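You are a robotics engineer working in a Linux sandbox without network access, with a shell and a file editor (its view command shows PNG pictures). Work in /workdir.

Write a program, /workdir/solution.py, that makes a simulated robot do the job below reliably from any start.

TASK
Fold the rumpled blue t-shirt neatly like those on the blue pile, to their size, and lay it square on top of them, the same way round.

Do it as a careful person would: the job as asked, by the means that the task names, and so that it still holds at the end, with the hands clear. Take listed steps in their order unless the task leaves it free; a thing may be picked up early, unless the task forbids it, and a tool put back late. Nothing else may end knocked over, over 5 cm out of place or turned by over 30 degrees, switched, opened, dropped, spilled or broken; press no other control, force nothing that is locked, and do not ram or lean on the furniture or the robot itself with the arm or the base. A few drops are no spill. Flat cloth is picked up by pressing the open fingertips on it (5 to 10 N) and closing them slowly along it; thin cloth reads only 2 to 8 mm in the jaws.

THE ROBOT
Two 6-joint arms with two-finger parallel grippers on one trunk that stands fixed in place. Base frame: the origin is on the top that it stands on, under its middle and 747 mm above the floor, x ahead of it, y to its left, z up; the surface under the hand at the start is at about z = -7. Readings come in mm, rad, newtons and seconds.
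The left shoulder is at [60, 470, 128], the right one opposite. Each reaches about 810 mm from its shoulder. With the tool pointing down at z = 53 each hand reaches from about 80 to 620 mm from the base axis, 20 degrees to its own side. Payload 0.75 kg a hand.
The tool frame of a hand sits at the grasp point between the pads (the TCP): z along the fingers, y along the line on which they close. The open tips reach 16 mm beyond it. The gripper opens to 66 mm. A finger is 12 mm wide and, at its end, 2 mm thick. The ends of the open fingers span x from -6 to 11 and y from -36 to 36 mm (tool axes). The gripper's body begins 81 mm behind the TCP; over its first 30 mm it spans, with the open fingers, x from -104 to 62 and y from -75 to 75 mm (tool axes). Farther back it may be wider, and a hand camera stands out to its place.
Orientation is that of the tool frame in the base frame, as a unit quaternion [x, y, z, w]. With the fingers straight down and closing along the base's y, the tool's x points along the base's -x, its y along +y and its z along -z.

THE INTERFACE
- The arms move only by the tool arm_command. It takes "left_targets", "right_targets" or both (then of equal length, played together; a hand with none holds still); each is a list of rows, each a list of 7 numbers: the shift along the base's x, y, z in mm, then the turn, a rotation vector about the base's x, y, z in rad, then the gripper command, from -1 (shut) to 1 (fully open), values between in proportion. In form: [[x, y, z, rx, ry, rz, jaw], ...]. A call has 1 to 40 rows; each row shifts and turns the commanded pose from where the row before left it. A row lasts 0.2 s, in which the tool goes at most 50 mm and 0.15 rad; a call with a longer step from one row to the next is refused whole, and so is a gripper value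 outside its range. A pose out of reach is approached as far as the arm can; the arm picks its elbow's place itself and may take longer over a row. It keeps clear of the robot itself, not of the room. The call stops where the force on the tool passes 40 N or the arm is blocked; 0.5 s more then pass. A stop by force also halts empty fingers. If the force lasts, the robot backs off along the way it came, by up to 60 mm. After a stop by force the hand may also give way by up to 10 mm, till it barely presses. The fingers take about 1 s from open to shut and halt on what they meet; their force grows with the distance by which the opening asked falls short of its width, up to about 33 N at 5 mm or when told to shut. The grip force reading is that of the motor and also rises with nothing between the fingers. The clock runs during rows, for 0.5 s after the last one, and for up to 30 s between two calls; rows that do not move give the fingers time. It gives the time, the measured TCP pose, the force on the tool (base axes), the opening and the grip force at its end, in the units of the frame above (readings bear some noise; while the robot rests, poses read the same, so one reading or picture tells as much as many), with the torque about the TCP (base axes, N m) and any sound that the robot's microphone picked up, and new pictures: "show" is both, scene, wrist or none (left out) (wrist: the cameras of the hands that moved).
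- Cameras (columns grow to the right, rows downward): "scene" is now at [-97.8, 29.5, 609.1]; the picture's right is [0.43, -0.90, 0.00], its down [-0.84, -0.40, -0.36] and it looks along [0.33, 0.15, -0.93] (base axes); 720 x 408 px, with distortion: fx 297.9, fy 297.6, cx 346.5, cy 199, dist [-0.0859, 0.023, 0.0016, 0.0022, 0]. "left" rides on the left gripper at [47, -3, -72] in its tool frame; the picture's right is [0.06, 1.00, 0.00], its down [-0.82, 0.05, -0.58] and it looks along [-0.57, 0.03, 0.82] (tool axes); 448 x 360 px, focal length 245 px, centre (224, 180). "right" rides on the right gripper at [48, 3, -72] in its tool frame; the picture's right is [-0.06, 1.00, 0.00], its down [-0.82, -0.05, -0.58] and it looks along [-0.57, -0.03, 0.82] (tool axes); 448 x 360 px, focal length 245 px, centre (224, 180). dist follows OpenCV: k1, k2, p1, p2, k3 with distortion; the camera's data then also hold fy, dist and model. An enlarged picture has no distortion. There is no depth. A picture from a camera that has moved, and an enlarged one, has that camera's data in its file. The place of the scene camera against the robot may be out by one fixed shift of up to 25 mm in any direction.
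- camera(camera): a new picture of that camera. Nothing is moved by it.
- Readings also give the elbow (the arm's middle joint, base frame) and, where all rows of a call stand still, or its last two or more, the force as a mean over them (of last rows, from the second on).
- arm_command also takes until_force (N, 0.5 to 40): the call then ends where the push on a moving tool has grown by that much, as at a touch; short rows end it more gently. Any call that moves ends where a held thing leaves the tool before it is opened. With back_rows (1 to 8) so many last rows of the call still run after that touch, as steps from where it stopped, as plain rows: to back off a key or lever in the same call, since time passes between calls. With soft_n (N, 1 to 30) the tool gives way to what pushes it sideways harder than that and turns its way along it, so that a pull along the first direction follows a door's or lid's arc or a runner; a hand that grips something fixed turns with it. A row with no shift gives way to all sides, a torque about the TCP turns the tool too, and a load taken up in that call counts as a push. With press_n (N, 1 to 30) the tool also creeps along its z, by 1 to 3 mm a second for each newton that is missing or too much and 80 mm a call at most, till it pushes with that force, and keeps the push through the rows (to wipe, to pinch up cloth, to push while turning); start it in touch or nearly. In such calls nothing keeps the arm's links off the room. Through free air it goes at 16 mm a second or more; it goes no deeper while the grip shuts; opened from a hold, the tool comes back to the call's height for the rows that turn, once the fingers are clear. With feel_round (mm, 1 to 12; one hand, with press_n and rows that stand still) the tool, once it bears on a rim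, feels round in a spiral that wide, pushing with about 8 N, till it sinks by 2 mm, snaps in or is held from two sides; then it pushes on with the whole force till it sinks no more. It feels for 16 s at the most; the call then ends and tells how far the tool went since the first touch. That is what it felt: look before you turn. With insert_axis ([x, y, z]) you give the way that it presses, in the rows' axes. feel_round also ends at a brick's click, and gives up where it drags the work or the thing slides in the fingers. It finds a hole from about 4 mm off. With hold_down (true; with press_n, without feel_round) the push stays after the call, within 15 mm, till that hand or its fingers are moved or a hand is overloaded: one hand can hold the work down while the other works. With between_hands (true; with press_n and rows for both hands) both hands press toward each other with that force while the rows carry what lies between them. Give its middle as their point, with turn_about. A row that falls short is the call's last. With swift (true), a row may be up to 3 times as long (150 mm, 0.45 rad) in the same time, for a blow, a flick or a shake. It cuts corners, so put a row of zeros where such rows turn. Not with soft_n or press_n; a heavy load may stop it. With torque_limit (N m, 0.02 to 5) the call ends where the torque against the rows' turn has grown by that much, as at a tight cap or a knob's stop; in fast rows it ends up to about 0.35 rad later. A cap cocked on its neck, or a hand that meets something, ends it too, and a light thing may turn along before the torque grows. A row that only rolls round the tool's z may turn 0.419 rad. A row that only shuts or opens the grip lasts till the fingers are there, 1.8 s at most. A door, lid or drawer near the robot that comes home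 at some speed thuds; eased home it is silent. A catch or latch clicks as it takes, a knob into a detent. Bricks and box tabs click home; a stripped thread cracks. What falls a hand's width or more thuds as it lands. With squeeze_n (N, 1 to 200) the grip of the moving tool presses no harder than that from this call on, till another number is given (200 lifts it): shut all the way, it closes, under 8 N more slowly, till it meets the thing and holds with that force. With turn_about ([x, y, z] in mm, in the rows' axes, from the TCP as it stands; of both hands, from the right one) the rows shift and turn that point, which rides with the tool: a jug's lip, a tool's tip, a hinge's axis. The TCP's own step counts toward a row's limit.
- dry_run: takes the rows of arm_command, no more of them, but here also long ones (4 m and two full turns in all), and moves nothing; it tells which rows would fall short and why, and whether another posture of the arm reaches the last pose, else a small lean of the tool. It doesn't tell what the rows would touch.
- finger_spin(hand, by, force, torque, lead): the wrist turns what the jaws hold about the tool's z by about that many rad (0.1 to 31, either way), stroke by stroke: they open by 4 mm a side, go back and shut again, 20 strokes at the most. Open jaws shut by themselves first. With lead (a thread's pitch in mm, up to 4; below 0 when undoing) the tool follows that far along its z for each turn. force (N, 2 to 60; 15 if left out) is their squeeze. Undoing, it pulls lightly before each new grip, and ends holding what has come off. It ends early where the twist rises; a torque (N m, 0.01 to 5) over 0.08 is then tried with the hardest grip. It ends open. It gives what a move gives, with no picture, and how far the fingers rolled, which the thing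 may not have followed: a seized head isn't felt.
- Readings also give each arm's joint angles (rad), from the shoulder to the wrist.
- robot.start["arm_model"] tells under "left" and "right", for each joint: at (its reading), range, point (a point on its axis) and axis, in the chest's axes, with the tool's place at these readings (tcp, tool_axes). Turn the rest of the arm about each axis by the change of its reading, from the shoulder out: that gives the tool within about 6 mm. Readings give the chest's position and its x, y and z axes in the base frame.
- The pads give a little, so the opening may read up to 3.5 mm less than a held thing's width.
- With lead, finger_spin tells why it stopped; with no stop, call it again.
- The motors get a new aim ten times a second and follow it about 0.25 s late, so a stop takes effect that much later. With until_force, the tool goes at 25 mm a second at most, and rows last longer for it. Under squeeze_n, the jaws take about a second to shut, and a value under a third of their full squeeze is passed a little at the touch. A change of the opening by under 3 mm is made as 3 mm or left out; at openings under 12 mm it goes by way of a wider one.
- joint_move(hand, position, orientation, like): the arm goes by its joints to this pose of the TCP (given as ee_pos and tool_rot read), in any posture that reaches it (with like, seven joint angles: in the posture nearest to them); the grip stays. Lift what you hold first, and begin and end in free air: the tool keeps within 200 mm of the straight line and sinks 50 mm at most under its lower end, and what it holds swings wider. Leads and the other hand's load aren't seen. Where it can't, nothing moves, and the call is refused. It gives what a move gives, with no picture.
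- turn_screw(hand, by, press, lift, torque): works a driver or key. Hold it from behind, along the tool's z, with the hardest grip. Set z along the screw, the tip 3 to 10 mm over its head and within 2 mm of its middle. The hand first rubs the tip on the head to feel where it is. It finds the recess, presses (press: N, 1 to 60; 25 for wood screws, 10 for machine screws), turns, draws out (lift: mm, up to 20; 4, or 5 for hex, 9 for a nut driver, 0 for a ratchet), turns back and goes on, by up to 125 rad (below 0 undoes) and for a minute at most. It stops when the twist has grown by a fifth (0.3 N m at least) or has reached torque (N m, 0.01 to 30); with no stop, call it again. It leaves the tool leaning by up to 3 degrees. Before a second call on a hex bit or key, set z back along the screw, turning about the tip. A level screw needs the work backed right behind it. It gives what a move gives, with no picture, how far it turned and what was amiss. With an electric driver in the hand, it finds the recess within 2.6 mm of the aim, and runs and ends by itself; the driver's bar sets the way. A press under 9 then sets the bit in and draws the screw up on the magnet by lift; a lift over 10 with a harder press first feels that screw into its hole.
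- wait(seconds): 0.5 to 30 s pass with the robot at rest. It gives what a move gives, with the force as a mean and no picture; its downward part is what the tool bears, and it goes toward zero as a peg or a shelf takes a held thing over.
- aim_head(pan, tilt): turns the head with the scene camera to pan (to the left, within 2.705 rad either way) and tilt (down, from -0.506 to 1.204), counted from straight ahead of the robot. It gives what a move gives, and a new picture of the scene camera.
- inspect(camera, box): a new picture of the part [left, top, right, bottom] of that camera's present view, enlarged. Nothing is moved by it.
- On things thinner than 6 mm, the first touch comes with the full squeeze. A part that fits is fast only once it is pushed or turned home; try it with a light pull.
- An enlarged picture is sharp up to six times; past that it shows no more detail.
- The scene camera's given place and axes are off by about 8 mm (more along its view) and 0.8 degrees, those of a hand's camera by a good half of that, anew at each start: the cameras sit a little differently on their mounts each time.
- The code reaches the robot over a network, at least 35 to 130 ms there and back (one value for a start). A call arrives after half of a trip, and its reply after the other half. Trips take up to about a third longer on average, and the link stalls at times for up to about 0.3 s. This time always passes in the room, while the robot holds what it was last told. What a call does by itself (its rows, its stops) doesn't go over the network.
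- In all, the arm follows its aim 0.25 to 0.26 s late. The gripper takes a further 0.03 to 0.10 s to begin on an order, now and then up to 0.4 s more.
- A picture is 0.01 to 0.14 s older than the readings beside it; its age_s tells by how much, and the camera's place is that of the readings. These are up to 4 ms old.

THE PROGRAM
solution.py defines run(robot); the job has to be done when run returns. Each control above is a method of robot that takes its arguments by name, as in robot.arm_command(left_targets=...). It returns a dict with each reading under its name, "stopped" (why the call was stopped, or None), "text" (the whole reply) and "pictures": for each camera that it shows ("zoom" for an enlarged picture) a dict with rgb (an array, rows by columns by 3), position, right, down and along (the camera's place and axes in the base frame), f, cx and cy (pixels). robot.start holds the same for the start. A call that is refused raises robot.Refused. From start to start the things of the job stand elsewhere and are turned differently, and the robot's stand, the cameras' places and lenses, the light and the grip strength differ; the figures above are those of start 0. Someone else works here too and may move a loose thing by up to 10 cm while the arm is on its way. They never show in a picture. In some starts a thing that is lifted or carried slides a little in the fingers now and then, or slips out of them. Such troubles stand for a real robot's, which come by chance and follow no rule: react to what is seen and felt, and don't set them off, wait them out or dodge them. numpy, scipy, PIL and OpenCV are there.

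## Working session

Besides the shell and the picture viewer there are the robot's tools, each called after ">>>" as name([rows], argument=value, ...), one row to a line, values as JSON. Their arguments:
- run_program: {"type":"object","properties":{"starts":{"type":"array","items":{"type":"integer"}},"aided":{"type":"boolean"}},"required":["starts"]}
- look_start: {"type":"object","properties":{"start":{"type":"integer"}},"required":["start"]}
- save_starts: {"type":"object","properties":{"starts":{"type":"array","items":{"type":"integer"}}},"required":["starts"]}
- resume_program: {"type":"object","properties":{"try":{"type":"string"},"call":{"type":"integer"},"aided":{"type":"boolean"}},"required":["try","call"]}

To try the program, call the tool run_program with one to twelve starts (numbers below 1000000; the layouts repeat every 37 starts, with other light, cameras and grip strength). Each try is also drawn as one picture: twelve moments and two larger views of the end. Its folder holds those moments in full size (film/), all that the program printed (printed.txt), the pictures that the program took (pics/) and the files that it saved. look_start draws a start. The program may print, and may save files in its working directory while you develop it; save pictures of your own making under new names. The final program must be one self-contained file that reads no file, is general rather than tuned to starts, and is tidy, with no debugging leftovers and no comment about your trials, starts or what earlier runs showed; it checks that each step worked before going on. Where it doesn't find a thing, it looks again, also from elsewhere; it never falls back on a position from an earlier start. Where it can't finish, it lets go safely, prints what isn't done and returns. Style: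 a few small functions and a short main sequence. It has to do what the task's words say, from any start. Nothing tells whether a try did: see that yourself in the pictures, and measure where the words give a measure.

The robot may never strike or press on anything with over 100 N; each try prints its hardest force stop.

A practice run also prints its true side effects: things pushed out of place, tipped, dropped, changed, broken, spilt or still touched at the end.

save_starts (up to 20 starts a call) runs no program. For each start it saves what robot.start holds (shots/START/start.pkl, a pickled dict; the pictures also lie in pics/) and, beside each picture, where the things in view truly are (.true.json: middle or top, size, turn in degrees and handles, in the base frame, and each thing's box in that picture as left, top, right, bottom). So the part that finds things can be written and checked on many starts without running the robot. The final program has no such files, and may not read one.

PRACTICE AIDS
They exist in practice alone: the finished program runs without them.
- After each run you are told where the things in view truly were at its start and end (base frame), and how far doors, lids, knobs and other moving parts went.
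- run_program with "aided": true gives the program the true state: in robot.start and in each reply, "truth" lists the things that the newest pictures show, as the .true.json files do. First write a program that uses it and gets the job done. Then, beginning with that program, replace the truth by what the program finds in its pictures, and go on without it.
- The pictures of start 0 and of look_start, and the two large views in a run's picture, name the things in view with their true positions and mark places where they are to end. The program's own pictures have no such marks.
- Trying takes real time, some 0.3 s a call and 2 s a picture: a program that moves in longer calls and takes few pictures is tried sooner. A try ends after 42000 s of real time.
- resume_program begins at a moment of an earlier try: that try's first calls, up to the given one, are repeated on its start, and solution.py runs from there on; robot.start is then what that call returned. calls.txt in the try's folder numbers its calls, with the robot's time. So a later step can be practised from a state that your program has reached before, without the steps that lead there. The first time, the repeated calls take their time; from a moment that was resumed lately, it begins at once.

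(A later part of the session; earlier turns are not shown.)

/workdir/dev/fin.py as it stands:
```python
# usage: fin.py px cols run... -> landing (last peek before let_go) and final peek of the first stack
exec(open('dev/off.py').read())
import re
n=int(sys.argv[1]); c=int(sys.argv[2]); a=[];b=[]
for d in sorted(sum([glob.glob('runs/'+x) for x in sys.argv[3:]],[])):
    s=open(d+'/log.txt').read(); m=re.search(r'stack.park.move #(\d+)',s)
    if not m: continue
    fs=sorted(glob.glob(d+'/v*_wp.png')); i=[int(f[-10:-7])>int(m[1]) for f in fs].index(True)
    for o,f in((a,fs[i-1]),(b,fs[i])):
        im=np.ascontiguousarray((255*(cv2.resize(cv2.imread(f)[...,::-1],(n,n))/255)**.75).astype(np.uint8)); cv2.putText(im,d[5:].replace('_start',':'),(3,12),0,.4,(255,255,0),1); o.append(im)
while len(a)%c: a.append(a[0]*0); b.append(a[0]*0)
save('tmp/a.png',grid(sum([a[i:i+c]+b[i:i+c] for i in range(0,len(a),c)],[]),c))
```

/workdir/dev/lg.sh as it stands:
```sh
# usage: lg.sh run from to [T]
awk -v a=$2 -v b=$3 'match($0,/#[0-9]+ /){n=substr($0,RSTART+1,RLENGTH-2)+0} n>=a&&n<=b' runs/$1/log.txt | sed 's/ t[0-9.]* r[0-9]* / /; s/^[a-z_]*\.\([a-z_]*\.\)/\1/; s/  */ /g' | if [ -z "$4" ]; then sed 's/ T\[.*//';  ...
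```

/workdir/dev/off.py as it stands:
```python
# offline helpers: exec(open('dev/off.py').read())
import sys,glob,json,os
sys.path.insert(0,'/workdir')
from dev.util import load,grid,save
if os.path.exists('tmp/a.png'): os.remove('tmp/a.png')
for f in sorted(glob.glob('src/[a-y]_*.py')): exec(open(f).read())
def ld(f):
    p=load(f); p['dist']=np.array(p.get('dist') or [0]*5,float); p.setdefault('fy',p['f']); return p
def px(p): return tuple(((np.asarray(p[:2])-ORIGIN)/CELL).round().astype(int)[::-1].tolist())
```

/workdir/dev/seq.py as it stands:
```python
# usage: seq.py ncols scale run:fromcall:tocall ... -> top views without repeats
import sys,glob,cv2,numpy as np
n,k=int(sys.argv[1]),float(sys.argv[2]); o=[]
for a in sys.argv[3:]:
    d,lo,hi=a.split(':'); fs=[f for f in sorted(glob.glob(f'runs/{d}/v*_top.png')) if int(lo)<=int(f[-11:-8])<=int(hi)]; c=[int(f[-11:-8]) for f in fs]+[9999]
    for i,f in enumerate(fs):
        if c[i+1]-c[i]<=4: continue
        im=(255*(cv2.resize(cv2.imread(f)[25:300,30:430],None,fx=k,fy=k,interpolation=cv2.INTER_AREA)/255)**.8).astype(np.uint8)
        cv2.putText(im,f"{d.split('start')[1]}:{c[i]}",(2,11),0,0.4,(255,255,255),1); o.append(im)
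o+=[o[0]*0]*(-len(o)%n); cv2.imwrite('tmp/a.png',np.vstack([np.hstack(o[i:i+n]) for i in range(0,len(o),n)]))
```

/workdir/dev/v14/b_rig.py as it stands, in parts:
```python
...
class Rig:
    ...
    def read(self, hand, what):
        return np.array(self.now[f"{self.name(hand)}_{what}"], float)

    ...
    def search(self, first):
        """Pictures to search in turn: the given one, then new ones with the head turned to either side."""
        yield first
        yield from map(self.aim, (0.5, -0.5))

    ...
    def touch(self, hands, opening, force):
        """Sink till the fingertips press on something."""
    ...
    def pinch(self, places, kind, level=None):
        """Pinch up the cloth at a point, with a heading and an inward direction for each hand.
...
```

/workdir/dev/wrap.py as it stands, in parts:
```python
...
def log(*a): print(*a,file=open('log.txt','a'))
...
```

View /workdir/tmp/a.png

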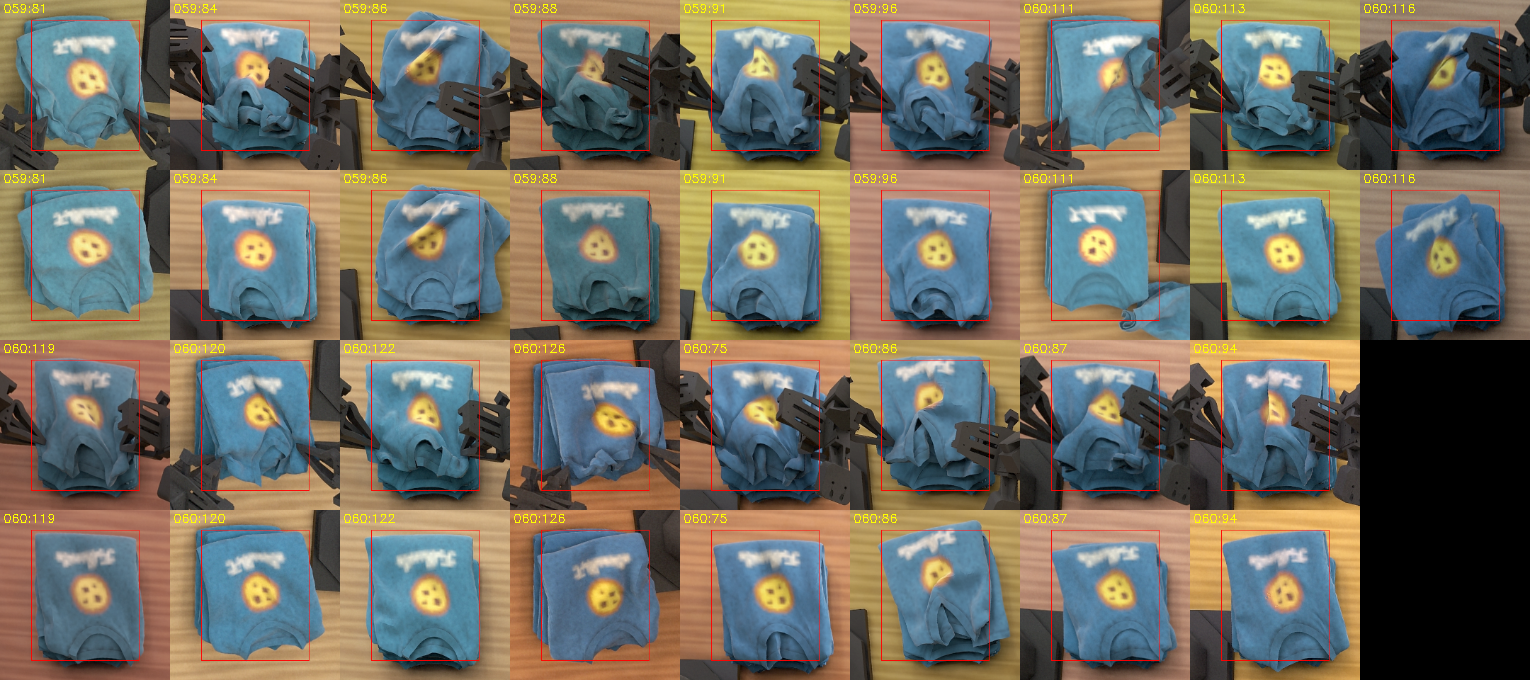

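```bash
cd /workdir && cat > dev/spans.py <<'EOF'
import re,glob,sys,numpy as np
def P(l):
    m=re.findall(r'\|[lr] (\[[^\]]*\]) h(-?\d+) t(\d+) F(\[[^\]]*\]) g([\d.]+)',l)
    return [(np.array(eval(a)),int(h),int(t),np.array(eval(f)),float(g)) for a,h,t,f,g in m]
def S(l):
    p=P(l)
    if len(p)<2: return '   (one hand)      '
    d=p[0][0]-p[1][0]; n=np.linalg.norm(d)
    return f"{n:.0f} T{(p[1][3]-p[0][3])@d/n/2:3.0f} t{p[0][2]},{p[1][2]} g{p[0][4]:.0f},{p[1][4]:.0f}"
for d in sorted(sum([glob.glob('runs/'+x) for x in sys.argv[1:]],[])):
    ls=open(d+'/log.txt').read().split('stack.park')[0].split('== stack')
    if len(ls)<2: continue
    w=re.findall(r'size (\d+) (\d+)',''.join(ls))[-1]; ls=ls[1].split('\n')
    g=lambda k:([l for l in ls if re.search(k,l.split('#')[0])] or [''])[-1]
    print(d[5:],w[0],'| press',S(g('press.touch.grip')),'| shut',S(g('lift.pinch.grip')),'| lift',S(g('lift.move')),'| over',S(g('turn_over')),'| land',S(g('lay.(settle|move)')))
EOF
python3 dev/spans.py '054_*' '055_*' '059_*' '060_*' '061_*'; bash dev/lg.sh 061_start111 102 116
```

```text
054_start46 190 | press    (one hand)       | shut    (one hand)       | lift    (one hand)       | over 147 T -0 t53,47 g7,5 | land 152 T  3 t40,44 g7,5
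055_start62 174 | press    (one hand)       | shut    (one hand)       | lift    (one hand)       | over 135 T  7 t52,49 g5,7 | land 145 T 13 t30,45 g6,7
059_start75 200 | press    (one hand)       | shut    (one hand)       | lift    (one hand)       | over    (one hand)       | land    (one hand)      
059_start81 198 | press 149 T  3 t22,4 g66,66 | shut 139 T  0 t23,5 g8,7 | lift 128 T  0 t34,24 g7,6 | over 134 T  0 t52,48 g7,5 | land 137 T  8 t41,45 g7,6
059_start84 174 | press 147 T  4 t28,7 g66,66 | shut 123 T  6 t29,9 g7,8 | lift 113 T  6 t30,24 g6,7 | over 122 T  9 t53,48 g5,7 | land 132 T 23 t23,45 g6,7
059_start86 176 | press 145 T -1 t23,6 g65,66 | shut 129 T  7 t23,8 g8,7 | lift 111 T  9 t31,24 g7,7 | over 129 T  2 t53,47 g2,6 | land 134 T  0 t32,46 g2,6
059_start87 176 | press    (one hand)       | shut    (one hand)       | lift    (one hand)       | over    (one hand)       | land    (one hand)      
059_start88 172 | press 142 T -1 t31,7 g66,66 | shut 126 T -1 t32,8 g8,9 | lift 117 T  3 t30,24 g6,8 | over 123 T  8 t52,47 g6,8 | land 133 T 17 t21,45 g6,8
059_start91 177 | press 149 T -2 t26,7 g66,66 | shut 129 T  2 t26,8 g5,8 | lift 116 T  4 t30,25 g4,8 | over 124 T 10 t53,49 g4,7 | land 138 T 29 t36,45 g5,8
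059_start94 175 | press    (one hand)       | shut    (one hand)       | lift    (one hand)       | over    (one hand)       | land    (one hand)      
059_start96 176 | press 145 T -1 t31,7 g66,66 | shut 127 T  2 t32,8 g8,8 | lift 123 T -1 t31,25 g7,7 | over 127 T  7 t52,48 g7,7 | land 139 T 16 t35,45 g7,7
060_start111 182 | press 141 T -0 t26,6 g66,66 | shut 121 T  4 t26,7 g9,7 | lift 105 T  2 t34,23 g7,7 | over 109 T  1 t52,48 g7,7 | land 128 T 14 t43,45 g7,7
060_start113 169 | press 134 T -3 t25,8 g65,66 | shut 121 T  1 t26,9 g10,8 | lift 101 T -1 t30,24 g7,7 | over 102 T  5 t52,48 g7,7 | land 123 T 22 t28,45 g8,8
060_start116 184 | press 145 T -1 t23,7 g66,66 | shut 126 T  7 t23,8 g9,7 | lift 111 T -3 t30,25 g7,6 | over 111 T  4 t52,48 g7,6 | land 127 T 24 t28,45 g8,6
060_start119 171 | press 133 T  3 t28,7 g65,66 | shut 114 T  6 t29,8 g7,8 | lift 95 T -5 t31,25 g6,8 | over 96 T  5 t52,49 g6,7 | land 121 T 19 t41,45 g4,7
060_start120 180 | press 147 T -2 t23,6 g66,66 | shut 133 T  2 t23,7 g10,7 | lift 115 T  1 t34,23 g9,6 | over 120 T -1 t52,48 g9,6 | land 138 T  7 t35,46 g9,4
060_start122 186 | press 153 T  4 t46,7 g66,66 | shut 137 T 11 t47,8 g5,7 | lift 118 T  3 t30,25 g5,6 | over 122 T  4 t52,48 g4,6 | land 144 T 15 t35,45 g5,7
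060_start126 182 | press 144 T  0 t23,6 g66,66 | shut 129 T  5 t24,7 g10,7 | lift 108 T  2 t34,23 g9,6 | over 111 T  3 t52,47 g8,4 | land 138 T 14 t35,45 g8,4
060_start75 179 | press 141 T -1 t22,7 g65,66 | shut 117 T  9 t23,9 g8,9 | lift 98 T  3 t29,24 g7,7 | over 101 T  6 t53,48 g6,7 | land 121 T  9 t17,46 g7,7
060_start86 176 | press 144 T -0 t23,6 g65,66 | shut 128 T 10 t24,7 g7,8 | lift 100 T  2 t30,24 g6,5 | over 103 T 10 t52,48 g5,5 | land 125 T 17 t32,45 g6,4
060_start87 177 | press 137 T  4 t22,7 g65,66 | shut 119 T  8 t23,8 g8,9 | lift 105 T -3 t30,24 g7,7 | over 104 T  4 t52,48 g7,7 | land 130 T 17 t29,44 g8,8
060_start94 176 | press    (one hand)       | shut    (one hand)       | lift 95 T -3 t32,25 g7,7 | over 99 T  4 t52,48 g6,7 | land 126 T 10 t29,45 g7,7
061_start111 175 | press 135 T -1 t26,5 g66,66 | shut 116 T  5 t26,6 g8,8 | lift 102 T  1 t34,23 g7,7 | over 111 T 19 t52,47 g7,7 | land 119 T 12 t38,45 g8,7
061_start119 172 | press 137 T  3 t28,7 g65,66 | shut 116 T  3 t29,8 g8,9 | lift 99 T -3 t31,25 g6,8 | over 113 T 17 t52,49 g6,8 | land 125 T 18 t40,45 g4,8
061_start86 177 | press 143 T  0 t23,7 g65,66 | shut 127 T  8 t23,7 g7,8 | lift 102 T  3 t30,24 g6,7 | over 119 T 21 t53,49 g6,7 | land 138 T  8 t30,43 g7,5
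061_start87 184 | press 146 T  3 t22,7 g65,66 | shut 129 T  5 t23,9 g7,7 | lift 115 T -1 t30,24 g5,7 | over 128 T 14 t52,48 g5,7 | land 137 T 16 t29,45 g5,7
release.move #102 |l [355,-94,88] h2 t23 F[10,-20,2] g26.2 |r [205,-115,114] h1 t30 F[0,2,-6] g25.5
park.move #103 |l [303,479,264] h-45 t4 F[4,0,-2] g26.2 |r [297,-475,254] h44 t2 F[-6,1,-6] g25.5
FOLDED turn 1.0 near,far,right,left [ 207. 382. -136. 74.] size 175 210 0.91
== stack
press.move #106 |l [225,-68,51] h-88 t26 F[1,-4,5] g66.1 |r [362,-70,43] h-140 t6 F[1,1,3] g65.8
press.settle #107 |l [223,-70,4] h-89 t25 F[0,-3,6] g66.1 |r [359,-68,4] h-140 t6 F[2,1,4] g65.8
touch.grip #108 |l [224,-71,1] h-89 t26 F[-1,0,12] g66.1 |r [359,-66,-2] h-140 t5 F[1,0,11] g65.5
touch.grip #109 |l [224,-71,1] h-89 t26 F[-1,3,10] g66.1 |r [359,-66,-2] h-140 t5 F[1,-1,11] g65.5
pinch.grip #110 |l [235,-71,3] h-89 t26 F[4,1,11] g8.0 |r [350,-58,-1] h-140 t6 F[-6,3,15] g7.7
pinch.shift #111 |l [232,-61,6] h-89 t23 F[4,1,-5] g7.7 |r [346,-67,5] h-140 t7 F[-6,0,-5] g7.3
lift.move #112 |l [227,67,250] h-176 t34 F[-8,7,-6] g7.3 |r [257,-30,236] h-178 t23 F[5,12,5] g7.0
turn_over.move #113 |l [234,72,230] h1 t52 F[4,-21,1] g7.3 |r [237,-39,240] h4 t47 F[1,17,0] g7.3
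lay.move #114 |l [5,283,237] h4 t47 F[7,-15,-5] g7.7 |r [9,162,246] h4 t46 F[0,1,-7] g7.3
lay.move #115 |l [-3,283,191] h4 t40 F[1,-12,6] g8.0 |r [2,163,203] h3 t45 F[-2,14,2] g7.3
lay.move #116 |l [108,291,112] h3 t27 F[1,-13,0] g8.4 |r [116,171,122] h4 t45 F[-3,16,2] g7.0
```

```bash
cd /workdir; python3 dev/seq.py 7 0.5 061_start94:0:300; grep -E '^(shirt|HOLD)' runs/061_start94/log.txt | paste - - | cut -c1-200
```

```text
shirt 0.83 [ 296. -145.  304.] 6.8 up 16496.0	HOLD spots [[-239.0, 248.0], [151.0, 0.0]] -> None
shirt 0.86 [289.  91. 216.] 10.0 up 33160.0	HOLD spots [[-126.0, -37.0], [148.0, 363.0]] -> None
shirt 0.9 [264. 145. 210.] 9.6 down 55448.0	HOLD spots [[-117.0, 11.0], [118.0, 440.0]] -> None
shirt 0.96 [ 86. -60. 272.] 5.7 down 75884.0	HOLD spots [[-241.0, 296.0], [246.0, 288.0]] -> None
shirt 0.97 [543. 112. 127.] 3.1 down 52252.0	HOLD spots [[167.0, 89.0], [-226.0, 376.0]] -> None
shirt 0.98 [505.  91. 131.] 3.1 up 65420.0	HOLD spots [[164.0, 37.0], [-217.0, 347.0]] -> ([[152.0, 0.0], [115.0, 379.0]], ['right'])
shirt 0.95 [265.  72. 185.] 6.1 down 91220.0	HOLD spots [[-107.0, 7.0], [-84.0, 383.0]] -> ([[99.0, 20.0], [115.0, 379.0]], ['left', 'right'])
shirt 0.94 [270.  66. 187.] 8.0 up 86352.0	HOLD spots [[-107.0, 7.0], [-68.0, 382.0]] -> ([[99.0, 20.0], [115.0, 379.0]], ['left', 'right'])
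```

View /workdir/tmp/a.png

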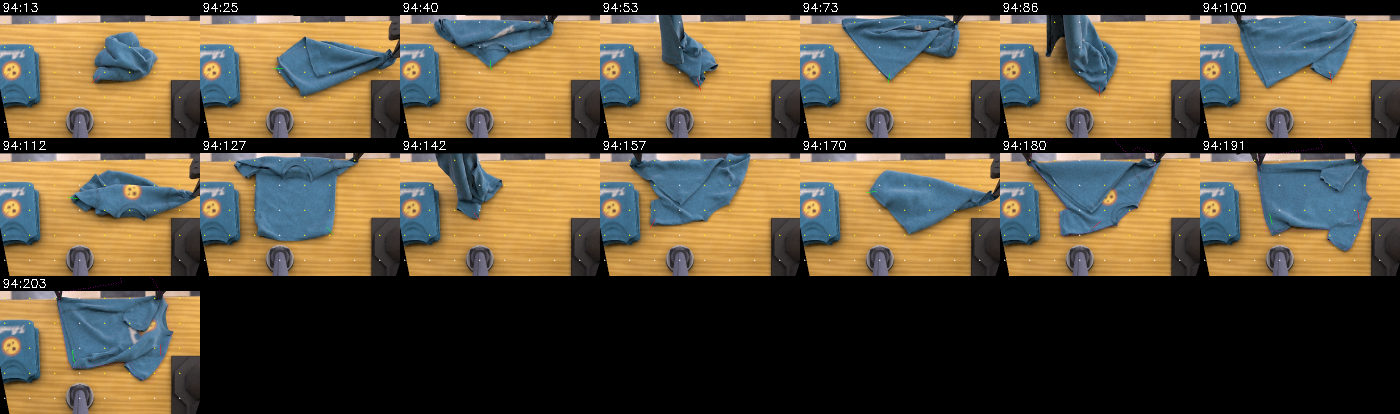

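```bash
cd /workdir && python3 dev/seq.py 6 0.6 061_start126:0:300; grep -E '^(shirt|HOLD)' runs/061_start126/log.txt | paste - - | cut -c1-200; grep -E 'pinch.grip' runs/061_start126/log.txt | sed 's/ T\[.*//' | cut -c1-150
```

```text
shirt 0.95 [332. 125. 202.] 5.9 down 58308.0	HOLD spots [[-108.0, -23.0], [65.0, 417.0]] -> None
shirt 0.93 [352. 119. 200.] 7.2 down 54736.0	HOLD spots [[-89.0, -39.0], [74.0, 422.0]] -> None
shirt 0.89 [317. 118. 207.] 10.8 down 49632.0	HOLD spots [[-120.0, -8.0], [98.0, 419.0]] -> None
shirt 0.98 [524.  84. 132.] 2.9 up 77100.0	HOLD spots [[142.0, 8.0], [-223.0, 330.0]] -> ([[152.0, 0.0], [115.0, 379.0]], ['right'])
shirt 0.89 [317.  79. 179.] 10.6 down 82732.0	HOLD spots [[-72.0, 7.0], [-78.0, 389.0]] -> ([[99.0, 20.0], [115.0, 379.0]], ['left', 'right'])
shirt 0.85 [369.  76. 172.] 14.5 up 80328.0	HOLD spots [[-25.0, 6.0], [-79.0, 378.0]] -> None
shirt 0.87 [ 239. -106.  294.] 11.9 down 50948.0	HOLD spots [[-192.0, 286.0], [255.0, 93.0]] -> None
shirt 0.73 [ 450. -281.   16.] 15.9 down 46240.0	HOLD spots [[95.0, 452.0], [-1.0, 127.0]] -> None
take_tip.pinch.grip #18 t30.2 r116  |r [127,-297,0] h-14 t3 F[0,0,5] g2.2 
take_tip.pinch.grip #31 t57.9 r589  |l [280,10,-10] h162 t4 F[2,-7,11] g2.5 
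take_tip.pinch.grip #46 t88.2 r832  |l [205,51,-9] h-114 t4 F[2,-1,14] g1.9 
take_tip.pinch.grip #59 t111.1 r1031  |r [240,-172,-7] h145 t5 F[0,-2,14] g2.5 
take_tip.pinch.grip #74 t135.2 r1276  |l [228,58,-9] h-116 t4 F[2,0,11] g1.9 
take_tip.pinch.grip #87 t156.7 r1468  |r [188,-127,-7] h-16 t5 F[1,3,14] g4.7 
take_tip.pinch.grip #101 t180.2 r1714  |r [248,-225,-7] h103 t4 F[1,-3,14] g2.5 
take_tip.pinch.grip #114 t206.8 r1911  |l [242,25,-10] h-128 t4 F[1,0,14] g2.2 
open_out.pinch.grip #125 t233.2 r2134  |r [166,-81,-8] h41 t1 F[0,-4,12] g4.0 
open_out.pinch.grip #137 t266.1 r2444  |l [174,15,-10] h-70 t1 F[1,-1,7] g2.8 |r [199,-296,-7] h90 t1 F[-1,-1,9] g3.7 
take_tip.pinch.grip #152 t293.3 r2678  |l [128,-7,-11] h-99 t4 F[1,-4,12] g2.2 
take_tip.pinch.grip #165 t315.3 r2812  |r [155,-93,-8] h119 t4 F[3,1,16] g2.2 
take_tip.pinch.grip #179 t338.5 r2980  |l [191,10,-10] h-101 t4 F[3,-2,13] g1.9 
take_tip.pinch.grip #194 t364.3 r3127  |r [182,-109,-8] h-5 t5 F[-1,-1,15] g3.1 
take_tip.pinch.grip #209 t390.5 r3302  |r [181,-114,-7] h-14 t4 F[1,1,14] g3.1 
take_tip.pinch.grip #221 t418.0 r3500  |l [253,0,-11] h164 t4 F[-2,2,11] g2.5 
```

View /workdir/tmp/a.png

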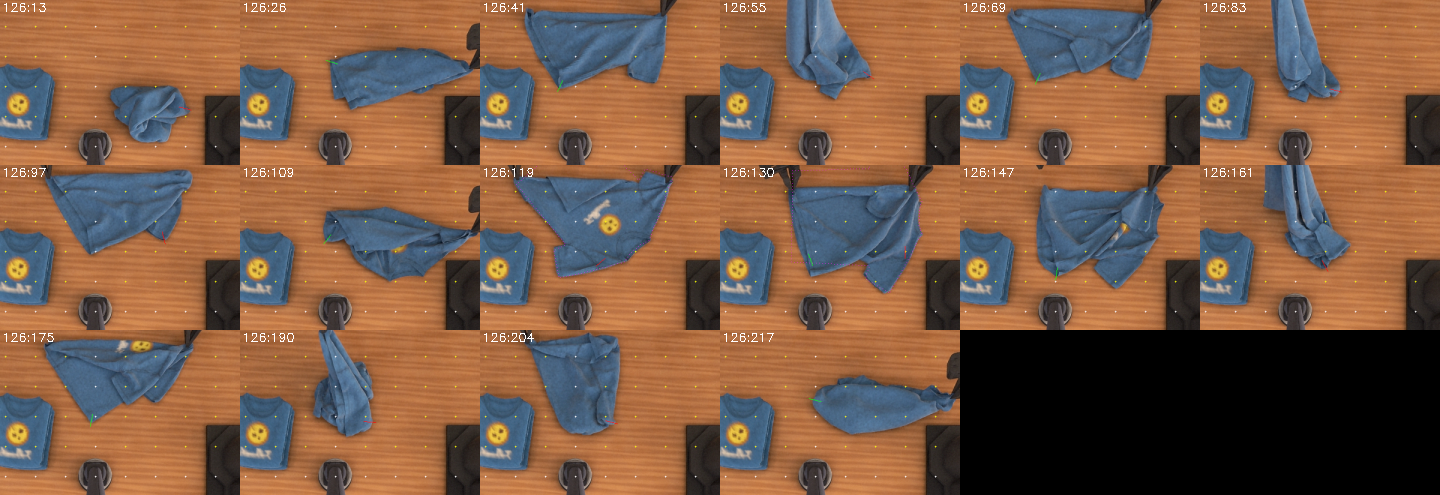

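```bash
cd /workdir && grep survey runs/061_start86/log.txt | tail -1; bash dev/lg.sh 061_start86 112 135 | grep -v TRUEP; cat dev/sub.py dev/fake.py
```

```text
survey 1.0 [3.6e+02 1.1e-01] pile [155. 197.] 174.6 192 234 50.7 table -4.0
pinch.shift #112 |l [254,-126,7] h-99 t22 F[-9,10,-4] g6.2 |r [132,-112,17] h-78 t7 F[4,-2,-6] g7.5
lift.move #113 |l [257,68,252] h-5 t30 F[3,-12,2] g6.2 |r [229,-30,245] h-6 t24 F[-2,-4,-7] g6.8
turn_over.move #114 |l [243,82,247] h176 t53 F[1,-19,0] g6.4 |r [230,-36,244] h175 t49 F[6,23,5] g6.6
lay.move #115 |l [297,242,241] h174 t37 F[6,-16,2] g6.6 |r [281,122,254] h175 t45 F[-5,-3,-7] g6.6
lay.move #116 |l [294,248,198] h174 t32 F[5,-12,3] g6.6 |r [283,127,213] h175 t46 F[1,13,3] g6.6
lay.move #117 |l [176,261,116] h175 t34 F[6,-16,0] g6.6 |r [161,135,120] h174 t45 F[3,24,2] g6.6
lay.settle #118 |l [143,264,73] h174 t35 F[4,-15,2] g6.6 |r [121,137,83] h175 t47 F[3,16,3] g6.6
OFFSET [-35. -25. 22.] emblem 0.0 out 0.0
lay.move #120 |l [289,244,218] h174 t37 F[-8,-10,-2] g6.6 |r [268,123,252] h175 t43 F[-5,-5,-10] g6.4
lay.move #121 |l [299,245,179] h176 t31 F[7,-13,6] g6.6 |r [283,123,226] h175 t45 F[2,13,0] g6.2
lay.move #122 |l [188,260,109] h175 t30 F[5,-14,2] g6.6 |r [156,136,128] h175 t45 F[4,20,1] g6.4
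lay.settle #123 |l [156,264,69] h175 t30 F[3,-13,2] g6.6 |r [106,136,82] h174 t43 F[2,4,1] g4.8
OFFSET [-34. -11. 10.] emblem 0.0 out 0.0
align.settle #125 |l [150,265,72] h175 t35 F[2,-13,1] g6.4 |r [91,140,82] h174 t39 F[3,-1,-1] g4.8
align.settle #126 |l [150,264,72] h174 t35 F[-2,-10,3] g6.2 |r [85,140,81] h174 t39 F[6,7,1] g4.8
OFFSET [-19. 1. 4.] emblem 0.0 out 0.0
align.settle #128 |l [143,262,71] h175 t35 F[1,-12,2] g6.2 |r [70,142,85] h175 t47 F[6,14,3] g4.6
OFFSET [-2. 12. -2.] emblem 0.0 out 0.0
align.settle #130 |l [137,265,71] h174 t35 F[-9,-10,-4] g6.2 |r [73,140,77] h174 t46 F[7,17,3] g4.8
let_go.grip #131 |l [141,268,70] h174 t35 F[-5,2,-2] g31.9 |r [81,141,78] h174 t46 F[-1,-2,0] g31.7
let_go.move #132 |l [140,298,89] h174 t29 F[-6,2,-4] g31.9 |r [47,102,83] h175 t46 F[2,13,-2] g31.7
PILE MOVED 132 stack.let_go.move [-22. -18. 0. -1.]
let_go.shift #133 |l [141,299,130] h175 t29 F[1,0,-6] g31.9 |r [47,100,120] h175 t46 F[-1,-2,-6] g31.7
smooth.move #134 |l [104,252,134] h174 t40 F[0,2,6] g12.1 |r [93,152,145] h176 t42 F[1,-13,-2] g11.7
smooth.settle #135 |l [100,253,77] h174 t37 F[6,-2,2] g12.1 |r [92,157,90] h175 t41 F[0,4,5] g11.7
def sub(p,*pairs):
    s=open(p).read()
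    for a,b in zip(pairs[::2],pairs[1::2]):
        assert a in s,(p,a); s=s.replace(a,b)
    open(p,'w').write(s)
def func(p,name,new):
    """replace a top-level def/class or a method"""
    import re
    s=open(p).read(); m=re.search(r'^( *)(def|class) '+name+r'\b',s,re.M); ind=len(m.group(1))
    e=re.search(r'\n\n+(?= {0,%d}\S)'%ind,s[m.end():]); end=m.end()+e.start() if e else len(s.rstrip('\n'))
    open(p,'w').write(s[:m.start()]+new.strip('\n')+s[end:])
# kinematic smoke test of the motion code: python3 dev/fake.py [pilex piley collar E]
exec(open('dev/off.py').read())
import pickle
a=[float(v) for v in sys.argv[1:5] if v!='-q'] or [176,163,186,420]
POSES=[]
class Fake:
    def __init__(s):
        s.start={'time':0,'stopped':None}
        for h in HANDS: s.start.update({h+'_ee_pos':np.array([300,480*OUT[h],240.]),h+'_tool_rot':[0,1,0,0],h+'_finger_gap':40,h+'_force':[0,0,20]})
        s.n=dict(s.start)
    def arm_command(s,**k):
        out=[]
        for h in HANDS:
            rows=k.get(h+'_targets') or []
            for r in rows:
                assert length(r[:3])<=50 and length(r[3:6])<=.15,r
                s.n[h+'_ee_pos']=s.n[h+'_ee_pos']+r[:3]; s.n[h+'_tool_rot']=(Rotation.from_rotvec(r[3:6])*Rotation.from_quat(s.n[h+'_tool_rot'])).as_quat(); s.n[h+'_finger_gap']=max(33*(r[6]+1),5)
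            n=len(rows) or 0
        return dict(s.n)
rig=Rig(Fake()); rig.edge=(a[3],0.0)
P=Pile.__new__(Pile); P.__dict__=dict(top=58,middle=np.array(a[:2]),width=189,length=229,collar=wrap(a[2]),side=a[1]-100,shadow=GRID[...,0]>1e9); rig.pile=P
Pile.offset=lambda *k:np.array([-12.,-8,2])
Pile.view=Pile.check=lambda *k:None
Pile=lambda *k:P
_poses=Rig.poses
def poses(s,stage):
    r=_poses(s,stage); POSES.append(r); t=[]
    for h,(p,q) in r.items():
        z=q.apply([0,0,1]); o=s.options(h,*stage[h]); i=np.argmin((o[0]*q.inv()).magnitude())
        e=(q*DOWN.inv()).as_euler('ZXY',degrees=True)
        t.append(f"{h[0]} {p.round().astype(int).tolist()} h{e[0]:.0f} r{e[1]:.0f} p{-e[2]:.0f} c{o[1][i]:.0f}")
    if '-q' not in sys.argv: print('  ',' | '.join(t))
    return r
Rig.poses=poses
def poly(pts):
    m=np.zeros(CELLS,np.uint8); cv2.fillPoly(m,[np.int32([px(p) for p in pts])],1); return m>0
M=[]
Folded.sighted=lambda s,rig,g:np.array(g)
wr=peek=lambda *a:0
def shirt_view(rig,*k): return None,(M.pop(0) if len(M)>1 else M[0])
X=min(a[3]-18,372); Y=min(a[1]-95-55,70)+20
def rect(x0,x1,y0,y1): return poly([[x0,y0],[x1,y0],[x1,y1],[x0,y1]])
M[:]=[poly([[X-95+min(u,95),Y-v] for u,v in RIM]),rect(X-170,X,Y-418,Y)]
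print('fold_side'); S=fold_side(rig)
F=min(P.side-30,70); BITE=30
M[:]=[rect(X-177,X-7,F-220,F)]
print('fold_half'); p=fold_half(rig,S)
print('stack'); stack(rig,p)
print('lay'); rig.opening={L:0,R:0}
for sp,hg in ((370,CORNERED),): lay_out(rig,sp,hg)
take_tip=lambda *a:0; print('trail'); trail(rig,L)
rig.opening[L]=0; print('clear'); rig.clear(); print('ok')
```

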